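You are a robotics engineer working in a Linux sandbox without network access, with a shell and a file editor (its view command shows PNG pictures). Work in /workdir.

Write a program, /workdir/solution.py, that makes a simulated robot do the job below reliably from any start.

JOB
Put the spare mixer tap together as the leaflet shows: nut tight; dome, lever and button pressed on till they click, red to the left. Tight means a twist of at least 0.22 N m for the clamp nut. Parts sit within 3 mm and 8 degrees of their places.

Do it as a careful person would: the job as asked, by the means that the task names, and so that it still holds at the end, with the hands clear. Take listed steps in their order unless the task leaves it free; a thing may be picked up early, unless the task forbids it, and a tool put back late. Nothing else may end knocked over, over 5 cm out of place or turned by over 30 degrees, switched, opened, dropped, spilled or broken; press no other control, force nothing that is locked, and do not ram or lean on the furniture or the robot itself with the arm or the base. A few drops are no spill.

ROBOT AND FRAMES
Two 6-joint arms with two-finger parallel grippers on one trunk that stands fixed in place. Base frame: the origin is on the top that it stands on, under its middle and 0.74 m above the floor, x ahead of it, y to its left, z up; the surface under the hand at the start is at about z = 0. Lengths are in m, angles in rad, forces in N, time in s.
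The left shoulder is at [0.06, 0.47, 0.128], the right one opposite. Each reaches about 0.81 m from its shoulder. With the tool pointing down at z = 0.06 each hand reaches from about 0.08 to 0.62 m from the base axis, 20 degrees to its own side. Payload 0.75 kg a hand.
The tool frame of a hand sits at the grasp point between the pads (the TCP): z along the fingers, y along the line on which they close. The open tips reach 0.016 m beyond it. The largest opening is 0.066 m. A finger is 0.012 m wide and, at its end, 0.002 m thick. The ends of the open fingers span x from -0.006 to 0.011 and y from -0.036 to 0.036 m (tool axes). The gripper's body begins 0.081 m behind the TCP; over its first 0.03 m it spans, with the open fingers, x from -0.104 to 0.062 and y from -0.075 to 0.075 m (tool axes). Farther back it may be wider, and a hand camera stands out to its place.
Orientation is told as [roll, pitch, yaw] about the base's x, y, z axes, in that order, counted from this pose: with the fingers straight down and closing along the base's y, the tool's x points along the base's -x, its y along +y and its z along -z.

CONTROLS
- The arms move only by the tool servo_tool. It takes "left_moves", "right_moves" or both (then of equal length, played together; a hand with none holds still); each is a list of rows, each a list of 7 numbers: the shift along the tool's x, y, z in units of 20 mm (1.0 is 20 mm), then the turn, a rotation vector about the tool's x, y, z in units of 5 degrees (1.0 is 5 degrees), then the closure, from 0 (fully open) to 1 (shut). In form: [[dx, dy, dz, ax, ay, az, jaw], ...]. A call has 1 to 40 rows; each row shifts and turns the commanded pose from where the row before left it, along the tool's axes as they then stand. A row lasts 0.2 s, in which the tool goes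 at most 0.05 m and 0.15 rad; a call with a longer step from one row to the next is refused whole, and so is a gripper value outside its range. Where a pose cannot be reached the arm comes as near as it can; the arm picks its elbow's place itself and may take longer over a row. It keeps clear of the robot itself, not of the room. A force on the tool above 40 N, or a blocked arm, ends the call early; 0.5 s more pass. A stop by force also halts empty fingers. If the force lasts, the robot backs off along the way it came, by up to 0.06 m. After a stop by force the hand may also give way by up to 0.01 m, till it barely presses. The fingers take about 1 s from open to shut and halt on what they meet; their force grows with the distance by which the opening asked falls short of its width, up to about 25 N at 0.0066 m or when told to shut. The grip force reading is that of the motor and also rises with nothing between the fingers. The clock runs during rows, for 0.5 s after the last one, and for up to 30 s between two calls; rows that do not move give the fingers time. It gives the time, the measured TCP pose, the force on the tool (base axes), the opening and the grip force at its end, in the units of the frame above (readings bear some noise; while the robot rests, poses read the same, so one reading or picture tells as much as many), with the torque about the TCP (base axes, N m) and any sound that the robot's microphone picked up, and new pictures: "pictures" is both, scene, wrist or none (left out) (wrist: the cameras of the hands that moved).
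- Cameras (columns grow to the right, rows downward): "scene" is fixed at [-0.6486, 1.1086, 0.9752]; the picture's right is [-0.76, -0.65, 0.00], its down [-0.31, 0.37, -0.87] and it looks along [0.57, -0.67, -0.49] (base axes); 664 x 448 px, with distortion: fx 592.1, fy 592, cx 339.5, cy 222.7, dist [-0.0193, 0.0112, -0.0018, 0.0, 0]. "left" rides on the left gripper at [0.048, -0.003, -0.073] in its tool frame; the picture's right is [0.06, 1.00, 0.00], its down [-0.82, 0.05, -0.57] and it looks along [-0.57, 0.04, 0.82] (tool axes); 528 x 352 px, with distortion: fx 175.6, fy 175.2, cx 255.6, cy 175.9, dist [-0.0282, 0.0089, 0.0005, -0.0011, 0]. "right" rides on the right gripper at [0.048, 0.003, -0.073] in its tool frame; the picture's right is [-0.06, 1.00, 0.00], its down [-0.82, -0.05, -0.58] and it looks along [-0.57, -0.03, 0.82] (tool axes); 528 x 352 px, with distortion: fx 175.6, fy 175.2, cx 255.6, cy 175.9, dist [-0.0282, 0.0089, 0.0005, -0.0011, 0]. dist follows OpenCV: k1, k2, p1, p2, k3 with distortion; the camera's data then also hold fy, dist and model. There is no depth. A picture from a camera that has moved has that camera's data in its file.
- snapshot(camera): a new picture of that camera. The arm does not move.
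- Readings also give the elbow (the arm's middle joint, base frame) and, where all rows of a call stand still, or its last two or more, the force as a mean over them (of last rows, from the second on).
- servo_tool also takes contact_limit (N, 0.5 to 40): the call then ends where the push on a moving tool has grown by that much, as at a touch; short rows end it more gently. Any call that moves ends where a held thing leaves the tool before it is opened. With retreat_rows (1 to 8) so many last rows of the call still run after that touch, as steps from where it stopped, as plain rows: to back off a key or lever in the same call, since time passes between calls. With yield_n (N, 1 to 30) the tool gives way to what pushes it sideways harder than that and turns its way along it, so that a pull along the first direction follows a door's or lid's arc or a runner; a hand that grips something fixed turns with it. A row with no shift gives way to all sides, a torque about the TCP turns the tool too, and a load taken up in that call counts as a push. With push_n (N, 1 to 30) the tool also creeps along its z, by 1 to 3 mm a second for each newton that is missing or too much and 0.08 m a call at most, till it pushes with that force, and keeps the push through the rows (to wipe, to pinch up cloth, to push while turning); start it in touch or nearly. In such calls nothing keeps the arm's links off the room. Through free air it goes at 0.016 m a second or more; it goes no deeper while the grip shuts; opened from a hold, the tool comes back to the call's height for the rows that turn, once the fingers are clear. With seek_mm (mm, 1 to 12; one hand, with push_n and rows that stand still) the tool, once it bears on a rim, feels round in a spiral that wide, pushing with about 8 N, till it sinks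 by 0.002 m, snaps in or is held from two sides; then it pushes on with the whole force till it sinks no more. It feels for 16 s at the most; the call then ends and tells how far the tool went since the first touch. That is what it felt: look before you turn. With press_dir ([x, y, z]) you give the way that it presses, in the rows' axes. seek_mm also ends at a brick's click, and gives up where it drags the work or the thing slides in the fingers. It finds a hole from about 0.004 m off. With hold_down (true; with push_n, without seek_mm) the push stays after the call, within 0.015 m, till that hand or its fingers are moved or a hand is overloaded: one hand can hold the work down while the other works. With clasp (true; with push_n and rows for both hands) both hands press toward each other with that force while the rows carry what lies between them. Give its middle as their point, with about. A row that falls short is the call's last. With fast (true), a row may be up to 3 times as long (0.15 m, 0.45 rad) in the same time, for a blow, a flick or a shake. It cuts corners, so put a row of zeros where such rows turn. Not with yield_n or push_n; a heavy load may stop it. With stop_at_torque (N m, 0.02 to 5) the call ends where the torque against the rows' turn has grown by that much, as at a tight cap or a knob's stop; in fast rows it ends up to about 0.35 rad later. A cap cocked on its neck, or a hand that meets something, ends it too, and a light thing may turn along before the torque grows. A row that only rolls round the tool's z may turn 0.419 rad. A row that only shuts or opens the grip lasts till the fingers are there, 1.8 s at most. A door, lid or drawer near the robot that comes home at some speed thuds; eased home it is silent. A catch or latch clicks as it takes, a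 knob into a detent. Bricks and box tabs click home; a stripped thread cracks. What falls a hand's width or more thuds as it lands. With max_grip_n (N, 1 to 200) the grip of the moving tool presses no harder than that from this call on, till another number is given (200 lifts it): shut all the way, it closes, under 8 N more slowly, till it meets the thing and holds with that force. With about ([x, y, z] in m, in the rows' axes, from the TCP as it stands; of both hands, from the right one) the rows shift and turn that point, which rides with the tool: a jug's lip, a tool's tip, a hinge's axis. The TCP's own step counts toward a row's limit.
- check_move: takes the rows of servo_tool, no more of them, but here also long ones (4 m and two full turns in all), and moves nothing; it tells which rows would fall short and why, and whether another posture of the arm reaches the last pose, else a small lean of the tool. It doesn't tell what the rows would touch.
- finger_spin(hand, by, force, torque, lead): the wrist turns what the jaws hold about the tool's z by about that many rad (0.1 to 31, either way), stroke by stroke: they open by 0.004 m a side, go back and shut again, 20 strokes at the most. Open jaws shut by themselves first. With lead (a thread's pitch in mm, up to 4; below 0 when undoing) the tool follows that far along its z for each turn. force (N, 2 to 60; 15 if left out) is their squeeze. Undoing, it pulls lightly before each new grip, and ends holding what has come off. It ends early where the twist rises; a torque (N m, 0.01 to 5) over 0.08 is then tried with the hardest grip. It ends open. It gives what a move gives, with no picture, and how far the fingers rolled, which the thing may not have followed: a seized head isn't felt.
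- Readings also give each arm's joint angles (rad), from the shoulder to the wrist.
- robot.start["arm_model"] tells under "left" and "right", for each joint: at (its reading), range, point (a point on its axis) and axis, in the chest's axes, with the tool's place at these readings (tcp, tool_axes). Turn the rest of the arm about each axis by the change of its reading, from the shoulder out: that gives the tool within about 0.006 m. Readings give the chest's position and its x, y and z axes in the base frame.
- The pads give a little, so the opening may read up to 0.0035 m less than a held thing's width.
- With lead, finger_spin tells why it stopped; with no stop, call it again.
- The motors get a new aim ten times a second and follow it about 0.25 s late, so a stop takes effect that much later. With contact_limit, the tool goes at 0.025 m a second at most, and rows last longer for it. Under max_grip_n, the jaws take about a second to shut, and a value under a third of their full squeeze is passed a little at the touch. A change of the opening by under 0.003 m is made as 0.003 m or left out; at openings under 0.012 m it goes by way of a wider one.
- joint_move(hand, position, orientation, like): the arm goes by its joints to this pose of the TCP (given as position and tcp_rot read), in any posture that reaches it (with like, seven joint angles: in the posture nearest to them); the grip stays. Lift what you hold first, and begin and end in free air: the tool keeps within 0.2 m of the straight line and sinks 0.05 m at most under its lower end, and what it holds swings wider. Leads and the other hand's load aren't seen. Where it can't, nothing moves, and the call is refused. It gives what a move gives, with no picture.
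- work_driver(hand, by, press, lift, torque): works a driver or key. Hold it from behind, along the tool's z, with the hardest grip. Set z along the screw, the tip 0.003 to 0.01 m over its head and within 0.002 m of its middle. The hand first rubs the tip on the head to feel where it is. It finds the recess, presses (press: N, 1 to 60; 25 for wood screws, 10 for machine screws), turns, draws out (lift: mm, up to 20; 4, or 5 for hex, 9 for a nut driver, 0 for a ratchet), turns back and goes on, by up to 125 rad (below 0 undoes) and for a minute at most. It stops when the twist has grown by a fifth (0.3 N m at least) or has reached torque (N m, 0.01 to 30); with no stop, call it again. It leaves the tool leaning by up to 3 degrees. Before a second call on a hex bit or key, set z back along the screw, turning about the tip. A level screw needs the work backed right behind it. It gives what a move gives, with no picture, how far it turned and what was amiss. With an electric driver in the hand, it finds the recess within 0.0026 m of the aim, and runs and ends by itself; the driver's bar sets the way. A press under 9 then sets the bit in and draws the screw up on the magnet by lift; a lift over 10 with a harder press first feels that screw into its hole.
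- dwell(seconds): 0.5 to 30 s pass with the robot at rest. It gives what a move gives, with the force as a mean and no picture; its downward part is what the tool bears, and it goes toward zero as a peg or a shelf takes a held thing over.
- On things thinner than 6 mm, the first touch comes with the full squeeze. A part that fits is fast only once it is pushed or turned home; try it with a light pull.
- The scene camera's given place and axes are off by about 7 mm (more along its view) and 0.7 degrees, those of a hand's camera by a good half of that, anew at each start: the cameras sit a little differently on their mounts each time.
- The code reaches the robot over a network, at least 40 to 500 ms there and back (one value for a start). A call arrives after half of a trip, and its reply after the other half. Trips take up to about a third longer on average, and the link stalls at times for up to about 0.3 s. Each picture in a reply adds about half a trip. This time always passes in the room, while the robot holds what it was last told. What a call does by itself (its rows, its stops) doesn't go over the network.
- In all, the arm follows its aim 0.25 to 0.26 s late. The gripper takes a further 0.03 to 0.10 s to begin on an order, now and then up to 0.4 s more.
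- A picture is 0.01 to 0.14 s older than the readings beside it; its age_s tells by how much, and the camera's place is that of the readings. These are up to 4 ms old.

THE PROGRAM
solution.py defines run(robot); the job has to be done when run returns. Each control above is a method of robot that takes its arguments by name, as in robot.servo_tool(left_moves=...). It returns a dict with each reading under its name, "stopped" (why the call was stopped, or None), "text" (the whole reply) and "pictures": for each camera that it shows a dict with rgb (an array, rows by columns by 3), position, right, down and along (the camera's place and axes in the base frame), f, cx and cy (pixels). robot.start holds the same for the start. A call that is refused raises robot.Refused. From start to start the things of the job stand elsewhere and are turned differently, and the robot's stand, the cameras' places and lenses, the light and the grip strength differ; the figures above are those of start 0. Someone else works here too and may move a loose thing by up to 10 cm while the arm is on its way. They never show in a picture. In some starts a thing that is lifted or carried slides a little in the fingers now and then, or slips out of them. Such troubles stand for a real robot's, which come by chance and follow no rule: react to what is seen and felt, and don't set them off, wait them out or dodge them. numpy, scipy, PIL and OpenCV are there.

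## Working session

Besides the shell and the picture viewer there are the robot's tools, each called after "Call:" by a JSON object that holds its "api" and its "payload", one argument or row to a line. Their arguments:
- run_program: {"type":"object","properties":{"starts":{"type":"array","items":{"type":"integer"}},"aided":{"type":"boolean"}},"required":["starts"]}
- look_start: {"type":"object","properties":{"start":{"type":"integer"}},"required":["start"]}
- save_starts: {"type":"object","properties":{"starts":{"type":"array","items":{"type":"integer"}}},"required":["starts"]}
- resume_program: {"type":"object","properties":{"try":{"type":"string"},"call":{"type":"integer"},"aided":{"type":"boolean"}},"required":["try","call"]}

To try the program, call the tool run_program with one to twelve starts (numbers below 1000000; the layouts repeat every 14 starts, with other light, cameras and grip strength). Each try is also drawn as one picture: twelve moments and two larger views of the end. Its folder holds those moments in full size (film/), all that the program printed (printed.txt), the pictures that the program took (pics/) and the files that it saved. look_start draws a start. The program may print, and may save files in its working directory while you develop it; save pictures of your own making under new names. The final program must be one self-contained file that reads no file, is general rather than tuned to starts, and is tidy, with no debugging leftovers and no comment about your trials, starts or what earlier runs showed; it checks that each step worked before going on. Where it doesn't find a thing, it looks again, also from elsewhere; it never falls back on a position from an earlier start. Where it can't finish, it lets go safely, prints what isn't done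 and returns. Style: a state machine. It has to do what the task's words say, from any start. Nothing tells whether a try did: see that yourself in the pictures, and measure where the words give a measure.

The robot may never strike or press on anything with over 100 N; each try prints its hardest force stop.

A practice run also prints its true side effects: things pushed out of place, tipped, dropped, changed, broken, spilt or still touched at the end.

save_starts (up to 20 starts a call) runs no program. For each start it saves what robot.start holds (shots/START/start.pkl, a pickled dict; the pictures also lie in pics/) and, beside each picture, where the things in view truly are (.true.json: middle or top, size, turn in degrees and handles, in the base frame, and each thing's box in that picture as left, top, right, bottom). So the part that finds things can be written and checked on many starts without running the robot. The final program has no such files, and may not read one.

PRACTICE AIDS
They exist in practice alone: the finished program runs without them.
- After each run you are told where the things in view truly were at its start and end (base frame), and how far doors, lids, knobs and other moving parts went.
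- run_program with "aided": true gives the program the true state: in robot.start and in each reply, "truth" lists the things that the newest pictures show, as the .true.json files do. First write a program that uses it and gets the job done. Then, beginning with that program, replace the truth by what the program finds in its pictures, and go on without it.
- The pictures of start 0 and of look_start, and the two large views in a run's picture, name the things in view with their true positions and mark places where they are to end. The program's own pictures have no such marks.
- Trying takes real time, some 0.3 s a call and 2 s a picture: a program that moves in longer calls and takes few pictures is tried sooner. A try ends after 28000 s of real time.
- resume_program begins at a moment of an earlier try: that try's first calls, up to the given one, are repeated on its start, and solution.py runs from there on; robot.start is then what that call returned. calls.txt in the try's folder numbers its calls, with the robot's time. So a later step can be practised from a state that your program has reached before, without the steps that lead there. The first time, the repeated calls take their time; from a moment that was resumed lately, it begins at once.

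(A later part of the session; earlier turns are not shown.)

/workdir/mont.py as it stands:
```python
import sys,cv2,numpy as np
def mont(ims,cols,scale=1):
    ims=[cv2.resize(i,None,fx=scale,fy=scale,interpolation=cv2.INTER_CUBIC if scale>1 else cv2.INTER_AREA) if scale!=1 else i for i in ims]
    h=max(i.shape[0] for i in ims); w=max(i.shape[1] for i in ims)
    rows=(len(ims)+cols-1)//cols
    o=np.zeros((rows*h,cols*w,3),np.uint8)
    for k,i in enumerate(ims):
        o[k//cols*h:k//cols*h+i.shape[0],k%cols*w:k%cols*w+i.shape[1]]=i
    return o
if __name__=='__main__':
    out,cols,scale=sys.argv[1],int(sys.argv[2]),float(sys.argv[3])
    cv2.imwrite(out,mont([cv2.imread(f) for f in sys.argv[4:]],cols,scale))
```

View /workdir/v/a.png

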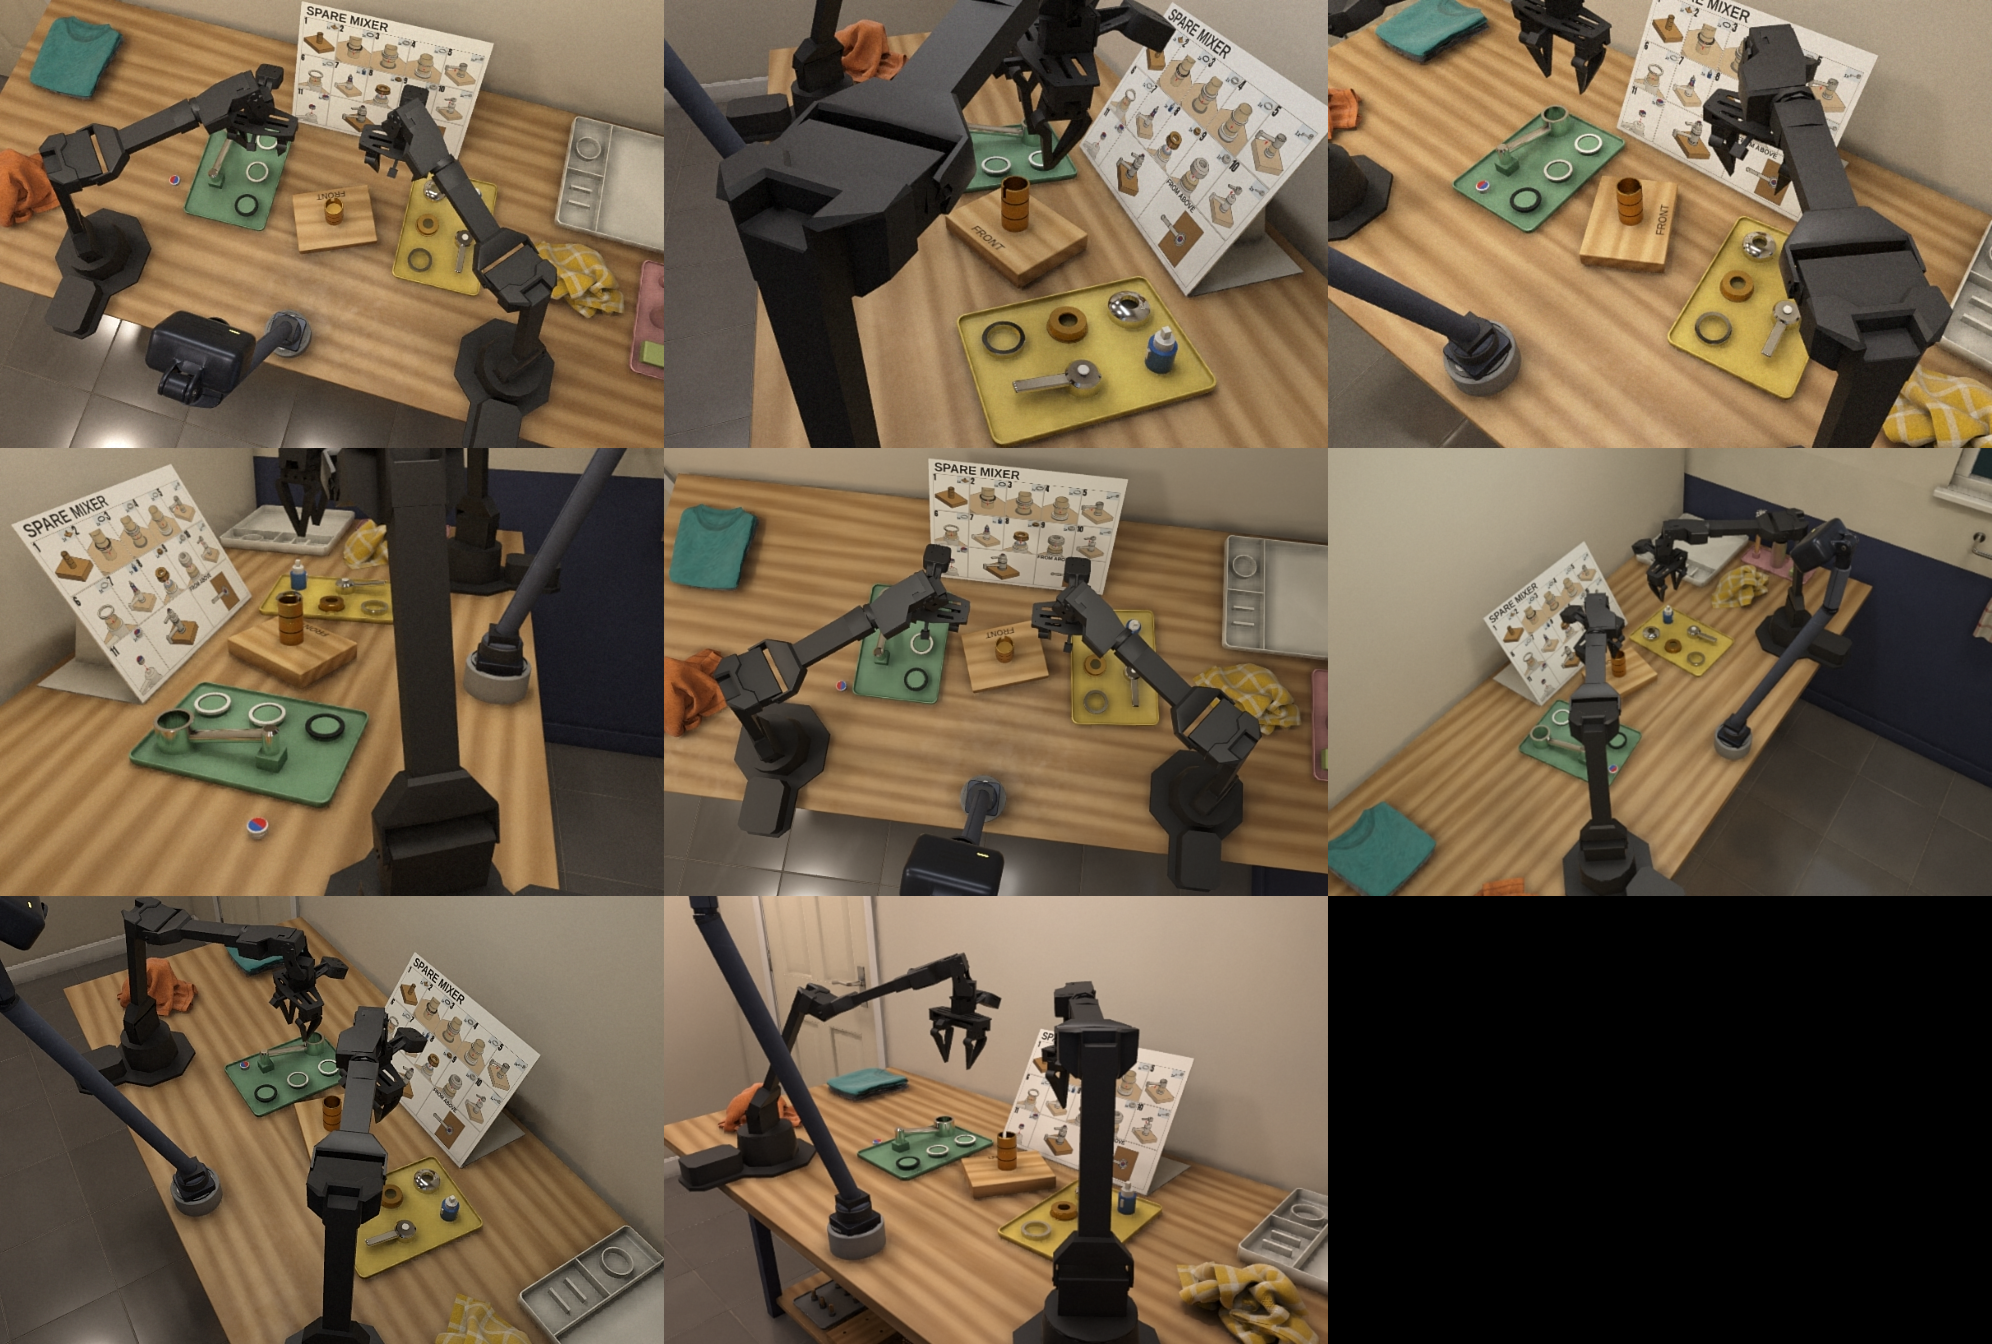

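```bash
cd /workdir; cat > base.py <<'E'
import numpy as np, cv2, pickle, time
from scipy.spatial.transform import Rotation as Rot
R0=np.diag([-1.0,1.0,-1.0])
def rpy2R(r): return Rot.from_euler('xyz',r).as_matrix()@R0
def R2rpy(R): return Rot.from_matrix(R@R0.T).as_euler('xyz')
class Arm:
    def __init__(s,robot,side):
        s.robot=robot; s.side=side; s.take(robot.start); s.jaw=0.0
        s.cp=s.p.copy(); s.cR=s.R.copy()
    def take(s,r):
        s.r=r; s.p=np.array(r[s.side+'_position']); s.R=rpy2R(r[s.side+'_tcp_rot'])
    def rows(s,p,R,step=0.04,turn=0.13,n=1):
        rv=Rot.from_matrix(s.cR.T@R).as_rotvec()
        n=max(n,int(np.ceil(np.linalg.norm(p-s.cp)/step)),int(np.ceil(np.linalg.norm(rv)/turn)))
        out=[];Rc=s.cR.copy(); d=(p-s.cp)/n
        for i in range(n):
            out.append([*map(float,Rc.T@d/0.02),*map(float,np.degrees(rv/n)/5),float(s.jaw)])
            Rc=Rc@Rot.from_rotvec(rv/n).as_matrix()
        return out
    def go(s,p,rpy=None,R=None,pics=None,step=0.04,hold=0,**kw):
        p=np.array(p,float)
        if R is None: R=s.cR if rpy is None else rpy2R(rpy)
        rows=s.rows(p,R,step)+[[0,0,0,0,0,0,float(s.jaw)]]*hold
        if pics: kw['pictures']=pics
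        r=s.robot.servo_tool(**{s.side+'_moves':rows},**kw)
        s.cp=p; s.cR=R; s.take(r)
        print(s.side,'cmd',p.round(4),R2rpy(R).round(3),'err mm',((s.p-p)*1e3).round(1),'deg',np.degrees(Rot.from_matrix(s.R@R.T).as_rotvec()).round(1),'F',r[s.side+'_force'],r['stopped'])
        return r
E
cat > mk.sh <<'E'
#!/bin/bash
cat "$@" > /workdir/solution.py
E
chmod +x mk.sh
cat > e1.py <<'E'
def run(robot):
    L=Arm(robot,'left'); Rr=Arm(robot,'right')
    Rr.go([0.3,-0.3,0.25],[0,0,0])
    r=L.go([0.38,0.1,0.25],[0,-0.7,0],pics='both')
    print(r['text']); print(r.keys())
    for z,x in ((0.26,0.50),(0.19,0.455),(0.14,0.44)):
        for y in (0.14,0.02,-0.1):
            L.go([x,y,z],[0,-0.9,0],pics='wrist',hold=2)
        L.go([x-0.02,0.14,z],[0,-0.9,0])
    L.go([0.33,0.1,0.25],[0,0,0])
    L.go([0.33,0.1,0.25],[0,0,0])
    L.go([0.33,0.1,0.25],[0,0,0])
    for p in ([0.28,0.18,0.07],[0.37,0.18,0.07],[0.44,0.266,0.11],[0.33,0.266,0.11],[0.22,0.373,0.05]):
        L.go([p[0],p[1],0.12],[0,0,0]); L.go(p,[0,0,0],pics='wrist',hold=2); L.go([p[0],p[1],0.12],[0,0,0])
    L.go([0.3,0.2,0.2]); L.go([0.38,0.0,0.16],pics='wrist',hold=2);L.go([0.352,0.0,0.14],pics='wrist',hold=2); L.go([0.3,0.25,0.25])
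    for p in ([0.28,-0.23,0.06],[0.37,-0.23,0.06],[0.45,-0.23,0.06],[0.45,-0.32,0.1],[0.34,-0.32,0.07]):
        Rr.go([p[0],p[1],0.12],[0,0,0]); Rr.go(p,[0,0,0],pics='wrist',hold=2); Rr.go([p[0],p[1],0.12],[0,0,0])
E
./mk.sh base.py e1.py
```

```text
(no output)
```

Call:
{"api": "run_program", "payload": {
  "starts": [0],
  "aided": true
}}

```text
start 0: the program ran to its end; ended at 72 s after 51 calls; force stops 0; side effects: none; picture: runs/002_start0/film.png
truly, at the start (base frame, m): tap body middle [0.352, -0.004, 0.054], turned -153.0 degrees; base seal middle [0.241, 0.176, 0.014], turned -89.0 degrees; chrome plinth middle [0.249, -0.229, 0.009], turned -91.0 degrees; bearing ring middle [0.329, 0.177, 0.015], turned -89.0 degrees; swivel spout middle [0.36, 0.266, 0.033], turned -89.0 degrees; bearing ring middle [0.417, 0.179, 0.015], turned -89.0 degrees; tap cartridge middle [0.422, -0.32, 0.036], turned -91.0 degrees; clamp nut middle [0.337, -0.23, 0.012], turned -91.0 degrees; chrome dome middle [0.425, -0.232, 0.015], turned -91.0 degrees; tap lever middle [0.288, -0.318, 0.018], turned -91.0 degrees; index button middle [0.2, 0.373, 0.006], turned -87.0 degrees; green tray middle [0.328, 0.221, 0.013], turned -89.0 degrees; yellow tray middle [0.336, -0.274, 0.006], turned -91.0 degrees; tap leaflet middle [0.607, 0.014, 0.133], turned -90.0 degrees
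truly, at the end (base frame, m): tap body middle [0.352, -0.004, 0.054], turned -153.0 degrees; base seal middle [0.241, 0.176, 0.014], turned -89.0 degrees; chrome plinth middle [0.249, -0.229, 0.009], turned -91.0 degrees; bearing ring middle [0.329, 0.177, 0.015], turned -89.0 degrees; swivel spout middle [0.36, 0.266, 0.033], turned -89.0 degrees; bearing ring middle [0.417, 0.179, 0.015], turned -89.0 degrees; tap cartridge middle [0.422, -0.32, 0.036], turned -91.0 degrees; clamp nut middle [0.337, -0.23, 0.012], turned -91.0 degrees; chrome dome middle [0.425, -0.232, 0.015], turned -91.0 degrees; tap lever middle [0.288, -0.318, 0.018], turned -91.0 degrees; yellow tray middle [0.336, -0.274, 0.006], turned -91.0 degrees; green tray middle [0.328, 0.221, 0.013], turned -89.0 degrees; yellow tea towel middle [0.288, -0.587, 0.028], its own corners [[0.285, -0.63, 0.001], [0.256, -0.708, 0.001], [0.338, -0.592, 0.001], [0.334, -0.453, 0.001]], 19% lying open; tap leaflet middle [0.607, 0.014, 0.133], turned -90.0 degrees; washing-up organiser middle [0.56, -0.685, 0.014], turned -90.0 degrees; orange t-shirt middle [0.159, 0.714, 0.032], its own corners (two of the hem, then the upper outer ends) [[0.071, 0.706, 0.002], [0.144, 0.719, 0.001], [0.204, 0.616, 0.001], [0.1, 0.79, 0.001]], the middle of its top edge [0.246, 0.691, 0.002], 21% lying open
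mm [ -3.2 101.3  -9.3] deg [-0.2  1.2 -0.1] F [0.8, -0.1, -9.7] None
left cmd [0.22  0.373 0.12 ] [0. 0. 0.] err mm [ 3.5 98.7 -1.8] deg [-0.8 -0.2 -0.2] F [11.1, 0.0, 1.7] None
left cmd [0.22  0.373 0.05 ] [0. 0. 0.] err mm [ 2.1 99.5  1.5] deg [-0.9 -0.9  0.2] F [0.9, 1.1, 8.1] None
left cmd [0.22  0.373 0.12 ] [0. 0. 0.] err mm [-2.1 98.7 -6.5] deg [-1.1  0.7 -0.1] F [0.8, -0.4, -8.3] None
left cmd [0.3 0.2 0.2] [0. 0. 0.] err mm [-3.900e+00  1.033e+02 -1.000e-01] deg [-0.8 -0.2  0.1] F [-8.3, 6.5, -6.9] None
left cmd [0.38 0.   0.16] [0. 0. 0.] err mm [ -1.6 102.2   0.2] deg [-0.4 -0.1 -0. ] F [-12.5, 16.3, -6.0] None
left cmd [0.352 0.    0.14 ] [0. 0. 0.] err mm [  0.3 100.2 -14.6] deg [ 1.  1. -0.] F [13.0, -17.1, 2.9] None
left cmd [0.3  0.25 0.25] [0. 0. 0.] err mm [ 3.2 97.8 -2.4] deg [-0.3  0.1  0. ] F [10.4, -6.3, 5.2] None
right cmd [ 0.28 -0.23  0.12] [0. 0. 0.] err mm [ 2.2 -0.2  5.9] deg [ 0.8 -0.7  0.1] F [1.6, 0.5, 5.2] None
right cmd [ 0.28 -0.23  0.06] [0. 0. 0.] err mm [3.6 1.8 5.4] deg [ 0.8 -0.7  0.1] F [1.8, -0.2, 5.8] None
right cmd [ 0.28 -0.23  0.12] [0. 0. 0.] err mm [ -1.1  -1.4 -10. ] deg [-0.7  0.7  0.1] F [0.2, 0.6, -7.2] None
right cmd [ 0.37 -0.23  0.12] [0. 0. 0.] err mm [-3.3 -0.9  3.4] deg [ 0.4 -0.4  0.2] F [-8.8, -6.8, -4.0] None
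right cmd [ 0.37 -0.23  0.06] [0. 0. 0.] err mm [1.8 1.8 6.7] deg [ 0.7 -0.7  0.2] F [1.7, 1.2, 7.2] None
right cmd [ 0.37 -0.23  0.12] [0. 0. 0.] err mm [ -1.8  -0.7 -12. ] deg [-0.7  1.1  0.2] F [-1.0, 0.7, -6.9] None
right cmd [ 0.45 -0.23  0.12] [0. 0. 0.] err mm [-2.4 -0.2  1.5] deg [ 0.3 -0.2  0.1] F [-13.2, -7.0, -3.7] None
right cmd [ 0.45 -0.23  0.06] [0. 0. 0.] err mm [2.8 2.2 6.9] deg [ 0.6 -0.5  0. ] F [2.7, 1.2, 5.5] None
right cmd [ 0.45 -0.23  0.12] [0. 0. 0.] err mm [ -2.4  -1.  -16.9] deg [-0.7  1.6  0.1] F [-0.7, 0.5, -6.0] None
right cmd [ 0.45 -0.32  0.12] [0. 0. 0.] err mm [ 0.   1.6 -9.3] deg [-0.1  1.3  0.2] F [14.4, 6.1, 0.7] None
right cmd [ 0.45 -0.32  0.1 ] [0. 0. 0.] err mm [-0.3  0.5 -1.2] deg [0.3 0.3 0.1] F [7.7, 3.5, 2.8] None
right cmd [ 0.45 -0.32  0.12] [0. 0. 0.] err mm [ -2.6  -0.4 -13.1] deg [-0.2  1.7  0.1] F [0.1, -0.1, -6.8] None
right cmd [ 0.34 -0.32  0.12] [0. 0. 0.] err mm [ 2.1 -1.3 -5.6] deg [-0.   0.8  0.1] F [11.1, 4.0, 0.8] None
right cmd [ 0.34 -0.32  0.07] [0. 0. 0.] err mm [0.8 1.  4.5] deg [ 0.7 -0.7  0.1] F [1.7, -0.1, 5.6] None
right cmd [ 0.34 -0.32  0.12] [0. 0. 0.] err mm [-2.9 -0.6 -8.9] deg [-0.2  1.1  0.2] F [1.2, -1.4, -7.0] None
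```

```bash
cd /workdir; ls runs/002_start0 runs/002_start0/pics | head -120; cat runs/002_start0/printed.txt | cut -c1-400 | head -80; head -20 runs/002_start0/calls.txt | cut -c1-300
```

```text
runs/002_start0:
calls.txt
film
film.png
pics
printed.txt
solution.py

runs/002_start0/pics:
000_left.json
000_left.png
000_right.json
000_right.png
000_scene.json
000_scene.png
002_left.json
002_left.png
002_scene.json
002_scene.png
003_left.json
003_left.png
004_left.json
004_left.png
005_left.json
005_left.png
008_left.json
008_left.png
009_left.json
009_left.png
010_left.json
010_left.png
013_left.json
013_left.png
014_left.json
014_left.png
015_left.json
015_left.png
023_left.json
023_left.png
026_left.json
026_left.png
030_left.json
030_left.png
034_left.json
034_left.png
037_left.json
037_left.png
041_left.json
041_left.png
042_left.json
042_left.png
046_right.json
046_right.png
050_right.json
050_right.png
053_right.json
053_right.png
057_right.json
057_right.png
061_right.json
061_right.png
right cmd [ 0.3  -0.3   0.25] [0. 0. 0.] err mm [ 2.3  2.5 -3.6] deg [ 0.1  0.2 -0. ] F [8.1, 6.1, 4.9] None
left cmd [0.38 0.1  0.25] [ 0.  -0.7  0. ] err mm [  1.   -2.9 -10.7] deg [1.2 1.1 0.3] F [8.7, -18.0, 5.6] None
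time_s: 3.4
left_position: [0.381, 0.0971, 0.2393]
left_tcp_rot: [0.026, -0.681, -0.012]
left_force: [8.7, -18.0, 5.6]
left_ft_torque: [0.25, 0.23, 0.19]
left_grip_width: 0.0659
left_gripper_force: 0.0
left_joint angles: [1.093, 0.222, 0.0, 1.391, -0.639, 1.258, 1.206]
left_elbow: [0.1169, 0.36, 0.4071]
right_position: [0.302, -0.2985, 0.2461]
right_tcp_rot: [0.001, 0.004, -0.002]
right_force: [9.2, 6.4, 3.8]
right_ft_torque: [-0.01, -0.05, -0.03]
right_grip_width: 0.0659
right_gripper_force: 0.0
right_joint angles: [0.614, -0.204, 0.0, 1.737, 0.003, 1.614, 0.614]
right_elbow: [0.0581, -0.4719, 0.4339]
left joints allow a turn about the tool's z of: [4.189, -1.745]
chest position: [-0.0001, -0.0001, 0.1281]
chest axes: [[1.0, 0.0, 0.0], [0.0, 1.0, 0.0], [0.0, 0.0, 1.0]]
dict_keys(['stopped', 'text', 'time_s', 'left_position', 'left_tcp_rot', 'left_force', 'left_ft_torque', 'left_grip_width', 'left_gripper_force', 'left_joint angles', 'left_elbow', 'right_position', 'right_tcp_rot', 'right_force', 'right_ft_torque', 'right_grip_width', 'right_gripper_force', 'right_joint angles', 'right_elbow', "left joints allow a turn about the tool's z of", 'chest position', 'c
left cmd [0.5  0.14 0.26] [ 0.  -0.9  0. ] err mm [-3.5  0.7  2.3] deg [-0.3  0.3  0.2] F [-11.8, 11.2, -5.2] None
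left cmd [0.5  0.02 0.26] [ 0.  -0.9  0. ] err mm [-0.1  1.3  3.7] deg [-0.1 -0.  -0. ] F [-15.1, 25.0, -11.0] None
left cmd [ 0.5  -0.1   0.26] [ 0.  -0.9  0. ] err mm [  0.3 101.6  -3.1] deg [ 0.8  0.5 -0.1] F [-4.9, 8.6, -1.4] None
left cmd [0.48 0.14 0.26] [ 0.  -0.9  0. ] err mm [ 2.3 96.9 -6.9] deg [0.4 1.  0.2] F [10.5, -10.4, 3.8] None
left cmd [0.455 0.14  0.19 ] [ 0.  -0.9  0. ] err mm [  2.1 101.4  -4.9] deg [0.1 0.6 0.4] F [9.0, -9.1, 2.5] None
left cmd [0.455 0.02  0.19 ] [ 0.  -0.9  0. ] err mm [ -1.7 100.9   3.6] deg [-0.2 -0.1 -0.1] F [-8.4, 14.4, -4.5] None
left cmd [ 0.455 -0.1    0.19 ] [ 0.  -0.9  0. ] err mm [  1.3 101.4   5.7] deg [-0.1 -0.2 -0. ] F [-10.6, 21.6, -5.1] None
left cmd [0.435 0.14  0.19 ] [ 0.  -0.9  0. ] err mm [ 1.4 96.9 -5.9] deg [0.2 0.9 0.3] F [9.4, -11.5, 0.1] None
left cmd [0.44 0.14 0.14] [ 0.  -0.9  0. ] err mm [ 0.3 99.9  6.1] deg [-0.9 -0.5  0.1] F [1.2, -2.6, 6.5] None
left cmd [0.44 0.02 0.14] [ 0.  -0.9  0. ] err mm [ -1.6 104.5   1.8] deg [-0.4 -0.  -0. ] F [-7.7, 13.3, -1.3] None
left cmd [ 0.44 -0.1   0.14] [ 0.  -0.9  0. ] err mm [ -2.3 102.8   2.9] deg [-0.2 -0.1  0. ] F [-8.6, 20.0, -2.1] None
left cmd [0.42 0.14 0.14] [ 0.  -0.9  0. ] err mm [-1.4 99.3 -5.4] deg [0.4 0.6 0.2] F [8.5, -10.6, -1.8] None
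left cmd [0.33 0.1  0.25] [0. 0. 0.] err mm [ -1.3 103.5  -0.8] deg [-0.4 -0.6  0.1] F [-10.0, 10.0, -9.1] None
left cmd [0.33 0.1  0.25] [0. 0. 0.] err mm [ -1.7 103.4   0.2] deg [-0.4 -0.4  0.1] F [-10.2, 9.9, -8.9] None
left cmd [0.33 0.1  0.25] [0. 0. 0.] err mm [ -1.6 103.3   0.3] deg [-0.4 -0.4  0.1] F [-9.8, 9.3, -7.5] None
left cmd [0.28 0.18 0.12] [0. 0. 0.] err mm [ 0.7 99.2 -2.2] deg [ 0.3  0.5 -0. ] F [10.1, -9.6, 2.2] None
left cmd [0.28 0.18 0.07] [0. 0. 0.] err mm [ 1.6 99.5  5.1] deg [-0.8 -0.8 -0. ] F [1.2, -1.0, 7.3] None
left cmd [0.28 0.18 0.12] [0. 0. 0.] err mm [ -2.4 102.6  -8.3] deg [ 0.5  0.8 -0. ] F [0.3, -0.9, -8.3] None
left cmd [0.37 0.18 0.12] [0. 0. 0.] err mm [-4.80e+00  1.02e+02  1.00e-01] deg [-0.5 -0.3 -0.1] F [-11.8, 6.6, -4.8] None
left cmd [0.37 0.18 0.07] [0. 0. 0.] err mm [ 0.4 99.2  6. ] deg [-0.8 -0.7 -0. ] F [2.9, -0.5, 6.2] None
left cmd [0.37 0.18 0.12] [0. 0. 0.] err mm [ -3.1 101.3 -12.8] deg [ 0.4  1.3 -0. ] F [-1.5, 1.4, -8.5] None
left cmd [0.44  0.266 0.12 ] [0. 0. 0.] err mm [-3.5 97.4  0. ] deg [-0.6 -0.1 -0. ] F [-13.1, 2.7, -4.4] None
left cmd [0.44  0.266 0.11 ] [0. 0. 0.] err mm [ 0.1 97.9  5.1] deg [-0.8 -0.5 -0. ] F [3.4, -1.5, 6.2] None
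left cmd [0.44  0.266 0.12 ] [0. 0. 0.] err mm [-2.8 99.  -4.2] deg [-0.5  0.4  0. ] F [-9.5, 2.4, -4.8] None
left cmd [0.33  0.266 0.12 ] [0. 0. 0.] err mm [ 3.4 99.6 -4.1] deg [-0.3  0.8  0. ] F [11.6, -4.1, 2.2] None
left cmd [0.33  0.266 0.11 ] [0. 0. 0.] err mm [  0.3 100.   -2. ] deg [-0.4  0.4 -0.1] F [9.8, -3.0, 2.9] None
left cmd [0.33  0.266 0.12 ] [0. 0. 0.] err mm [ -3.2 101.3  -9.3] deg [-0.2  1.2 -0.1] F [0.8, -0.1, -9.7] None
left cmd [0.22  0.373 0.12 ] [0. 0. 0.] err mm [ 3.5 98.7 -1.8] deg [-0.8 -0.2 -0.2] F [11.1, 0.0, 1.7] None
left cmd [0.22  0.373 0.05 ] [0. 0. 0.] err mm [ 2.1 99.5  1.5] deg [-0.9 -0.9  0.2] F [0.9, 1.1, 8.1] None
left cmd [0.22  0.373 0.12 ] [0. 0. 0.] err mm [-2.1 98.7 -6.5] deg [-1.1  0.7 -0.1] F [0.8, -0.4, -8.3] None
left cmd [0.3 0.2 0.2] [0. 0. 0.] err mm [-3.900e+00  1.033e+02 -1.000e-01] deg [-0.8 -0.2  0.1] F [-8.3, 6.5, -6.9] None
left cmd [0.38 0.   0.16] [0. 0. 0.] err mm [ -1.6 102.2   0.2] deg [-0.4 -0.1 -0. ] F [-12.5, 16.3, -6.0] None
left cmd [0.352 0.    0.14 ] [0. 0. 0.] err mm [  0.3 100.2 -14.6] deg [ 1.  1. -0.] F [13.0, -17.1, 2.9] None
left cmd [0.3  0.25 0.25] [0. 0. 0.] err mm [ 3.2 97.8 -2.4] deg [-0.3  0.1  0. ] F [10.4, -6.3, 5.2] None
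right cmd [ 0.28 -0.23  0.12] [0. 0. 0.] err mm [ 2.2 -0.2  5.9] deg [ 0.8 -0.7  0.1] F [1.6, 0.5, 5.2] None
right cmd [ 0.28 -0.23  0.06] [0. 0. 0.] err mm [3.6 1.8 5.4] deg [ 0.8 -0.7  0.1] F [1.8, -0.2, 5.8] None
right cmd [ 0.28 -0.23  0.12] [0. 0. 0.] err mm [ -1.1  -1.4 -10. ] deg [-0.7  0.7  0.1] F [0.2, 0.6, -7.2] None
right cmd [ 0.37 -0.23  0.12] [0. 0. 0.] err mm [-3.3 -0.9  3.4] deg [ 0.4 -0.4  0.2] F [-8.8, -6.8, -4.0] None
right cmd [ 0.37 -0.23  0.06] [0. 0. 0.] err mm [1.8 1.8 6.7] deg [ 0.7 -0.7  0.2] F [1.7, 1.2, 7.2] None
right cmd [ 0.37 -0.23  0.12] [0. 0. 0.] err mm [ -1.8  -0.7 -12. ] deg [-0.7  1.1  0.2] F [-1.0, 0.7, -6.9] None
right cmd [ 0.45 -0.23  0.12] [0. 0. 0.] err mm [-2.4 -0.2  1.5] deg [ 0.3 -0.2  0.1] F [-13.2, -7.0, -3.7] None
right cmd [ 0.45 -0.23  0.06] [0. 0. 0.] err mm [2.8 2.2 6.9] deg [ 0.6 -0.5  0. ] F [2.7, 1.2, 5.5] None
right cmd [ 0.45 -0.23  0.12] [0. 0. 0.] err mm [ -2.4  -1.  -16.9] deg [-0.7  1.6  0.1] F [-0.7, 0.5, -6.0] None
right cmd [ 0.45 -0.32  0.12] [0. 0. 0.] err mm [ 0.   1.6 -9.3] deg [-0.1  1.3  0.2] F [14.4, 6.1, 0.7] None
right cmd [ 0.45 -0.32  0.1 ] [0. 0. 0.] err mm [-0.3  0.5 -1.2] deg [0.3 0.3 0.1] F [7.7, 3.5, 2.8] None
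right cmd [ 0.45 -0.32  0.12] [0. 0. 0.] err mm [ -2.6  -0.4 -13.1] deg [-0.2  1.7  0.1] F [0.1, -0.1, -6.8] None
right cmd [ 0.34 -0.32  0.12] [0. 0. 0.] err mm [ 2.1 -1.3 -5.6] deg [-0.   0.8  0.1] F [11.1, 4.0, 0.8] None
right cmd [ 0.34 -0.32  0.07] [0. 0. 0.] err mm [0.8 1.  4.5] deg [ 0.7 -0.7  0.1] F [1.7, -0.1, 5.6] None
right cmd [ 0.34 -0.32  0.12] [0. 0. 0.] err mm [-2.9 -0.6 -8.9] deg [-0.2  1.1  0.2] F [1.2, -1.4, -7.0] None
1 1.6 s servo_tool
2 3.4 s servo_tool
3 5.4 s servo_tool
4 7.0 s servo_tool
5 8.1 s servo_tool
6 10.4 s servo_tool
7 11.8 s servo_tool
8 13.5 s servo_tool
9 15.2 s servo_tool
10 17.3 s servo_tool
11 18.7 s servo_tool
12 20.4 s servo_tool
13 22.0 s servo_tool
14 24.1 s servo_tool
15 26.1 s servo_tool
16 26.9 s servo_tool
17 27.7 s servo_tool
18 29.4 s servo_tool
19 30.8 s servo_tool
20 31.8 s servo_tool
```

View /workdir/runs/002_start0/film.png

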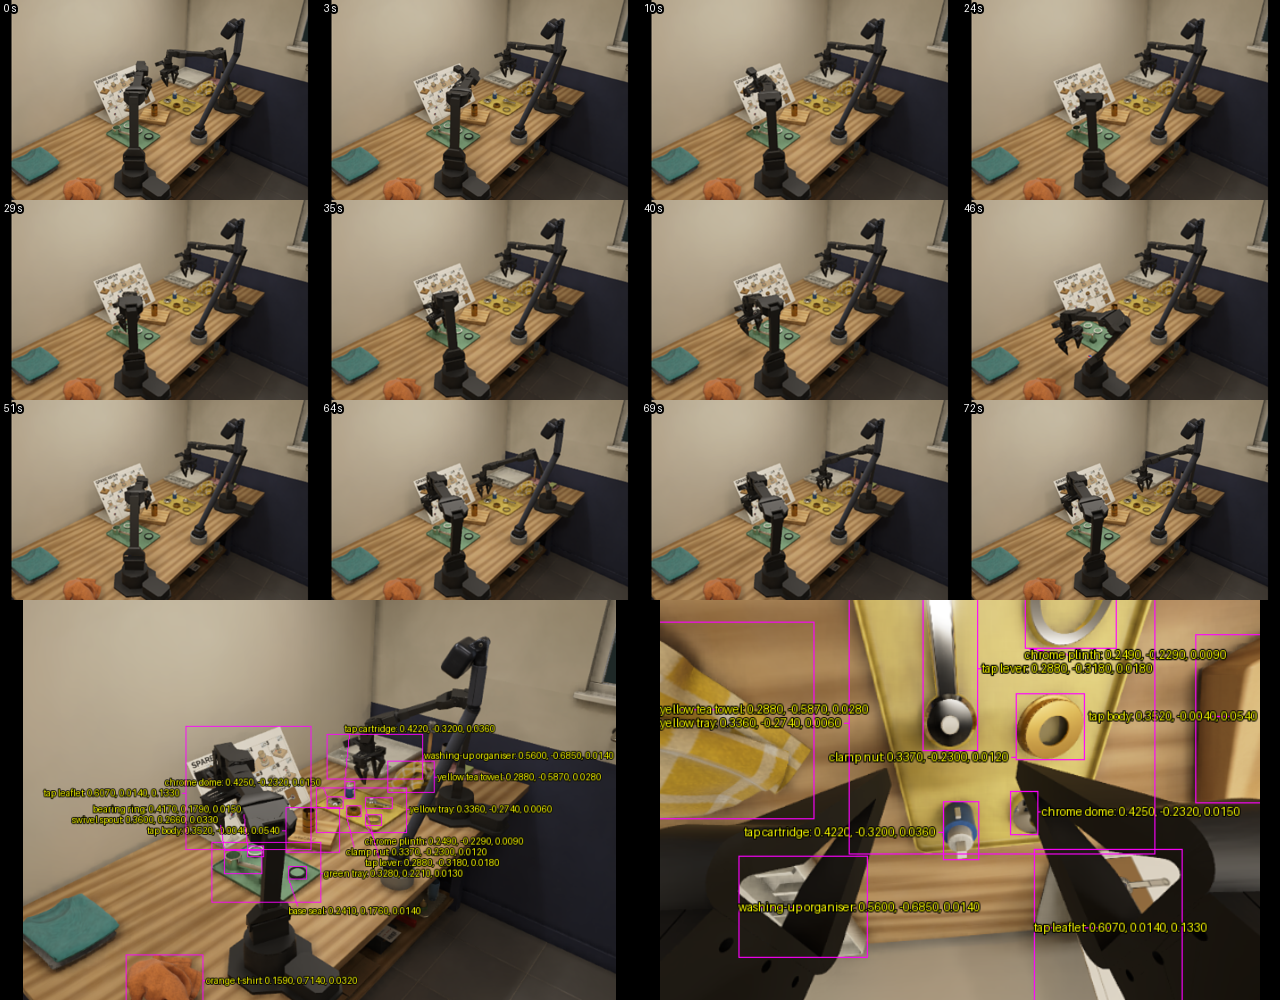

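```bash
cd /workdir; python3 - <<'E'
import cv2
from mont import mont
P='runs/002_start0/pics/'
ims=[cv2.rotate(cv2.imread(P+f'{n:03d}_left.png'),cv2.ROTATE_180) for n in (2,3,4,8,9,10,13,14,15)]
cv2.imwrite('v/a.png',mont(ims,3,1.25))
ims=[cv2.imread(P+f) for f in ('023_left.png','026_left.png','041_left.png','046_right.png','050_right.png','053_right.png','057_right.png','061_right.png','042_left.png')]
cv2.imwrite('v/b.png',mont(ims,3,1.25))
E
```

```text
(no output)
```

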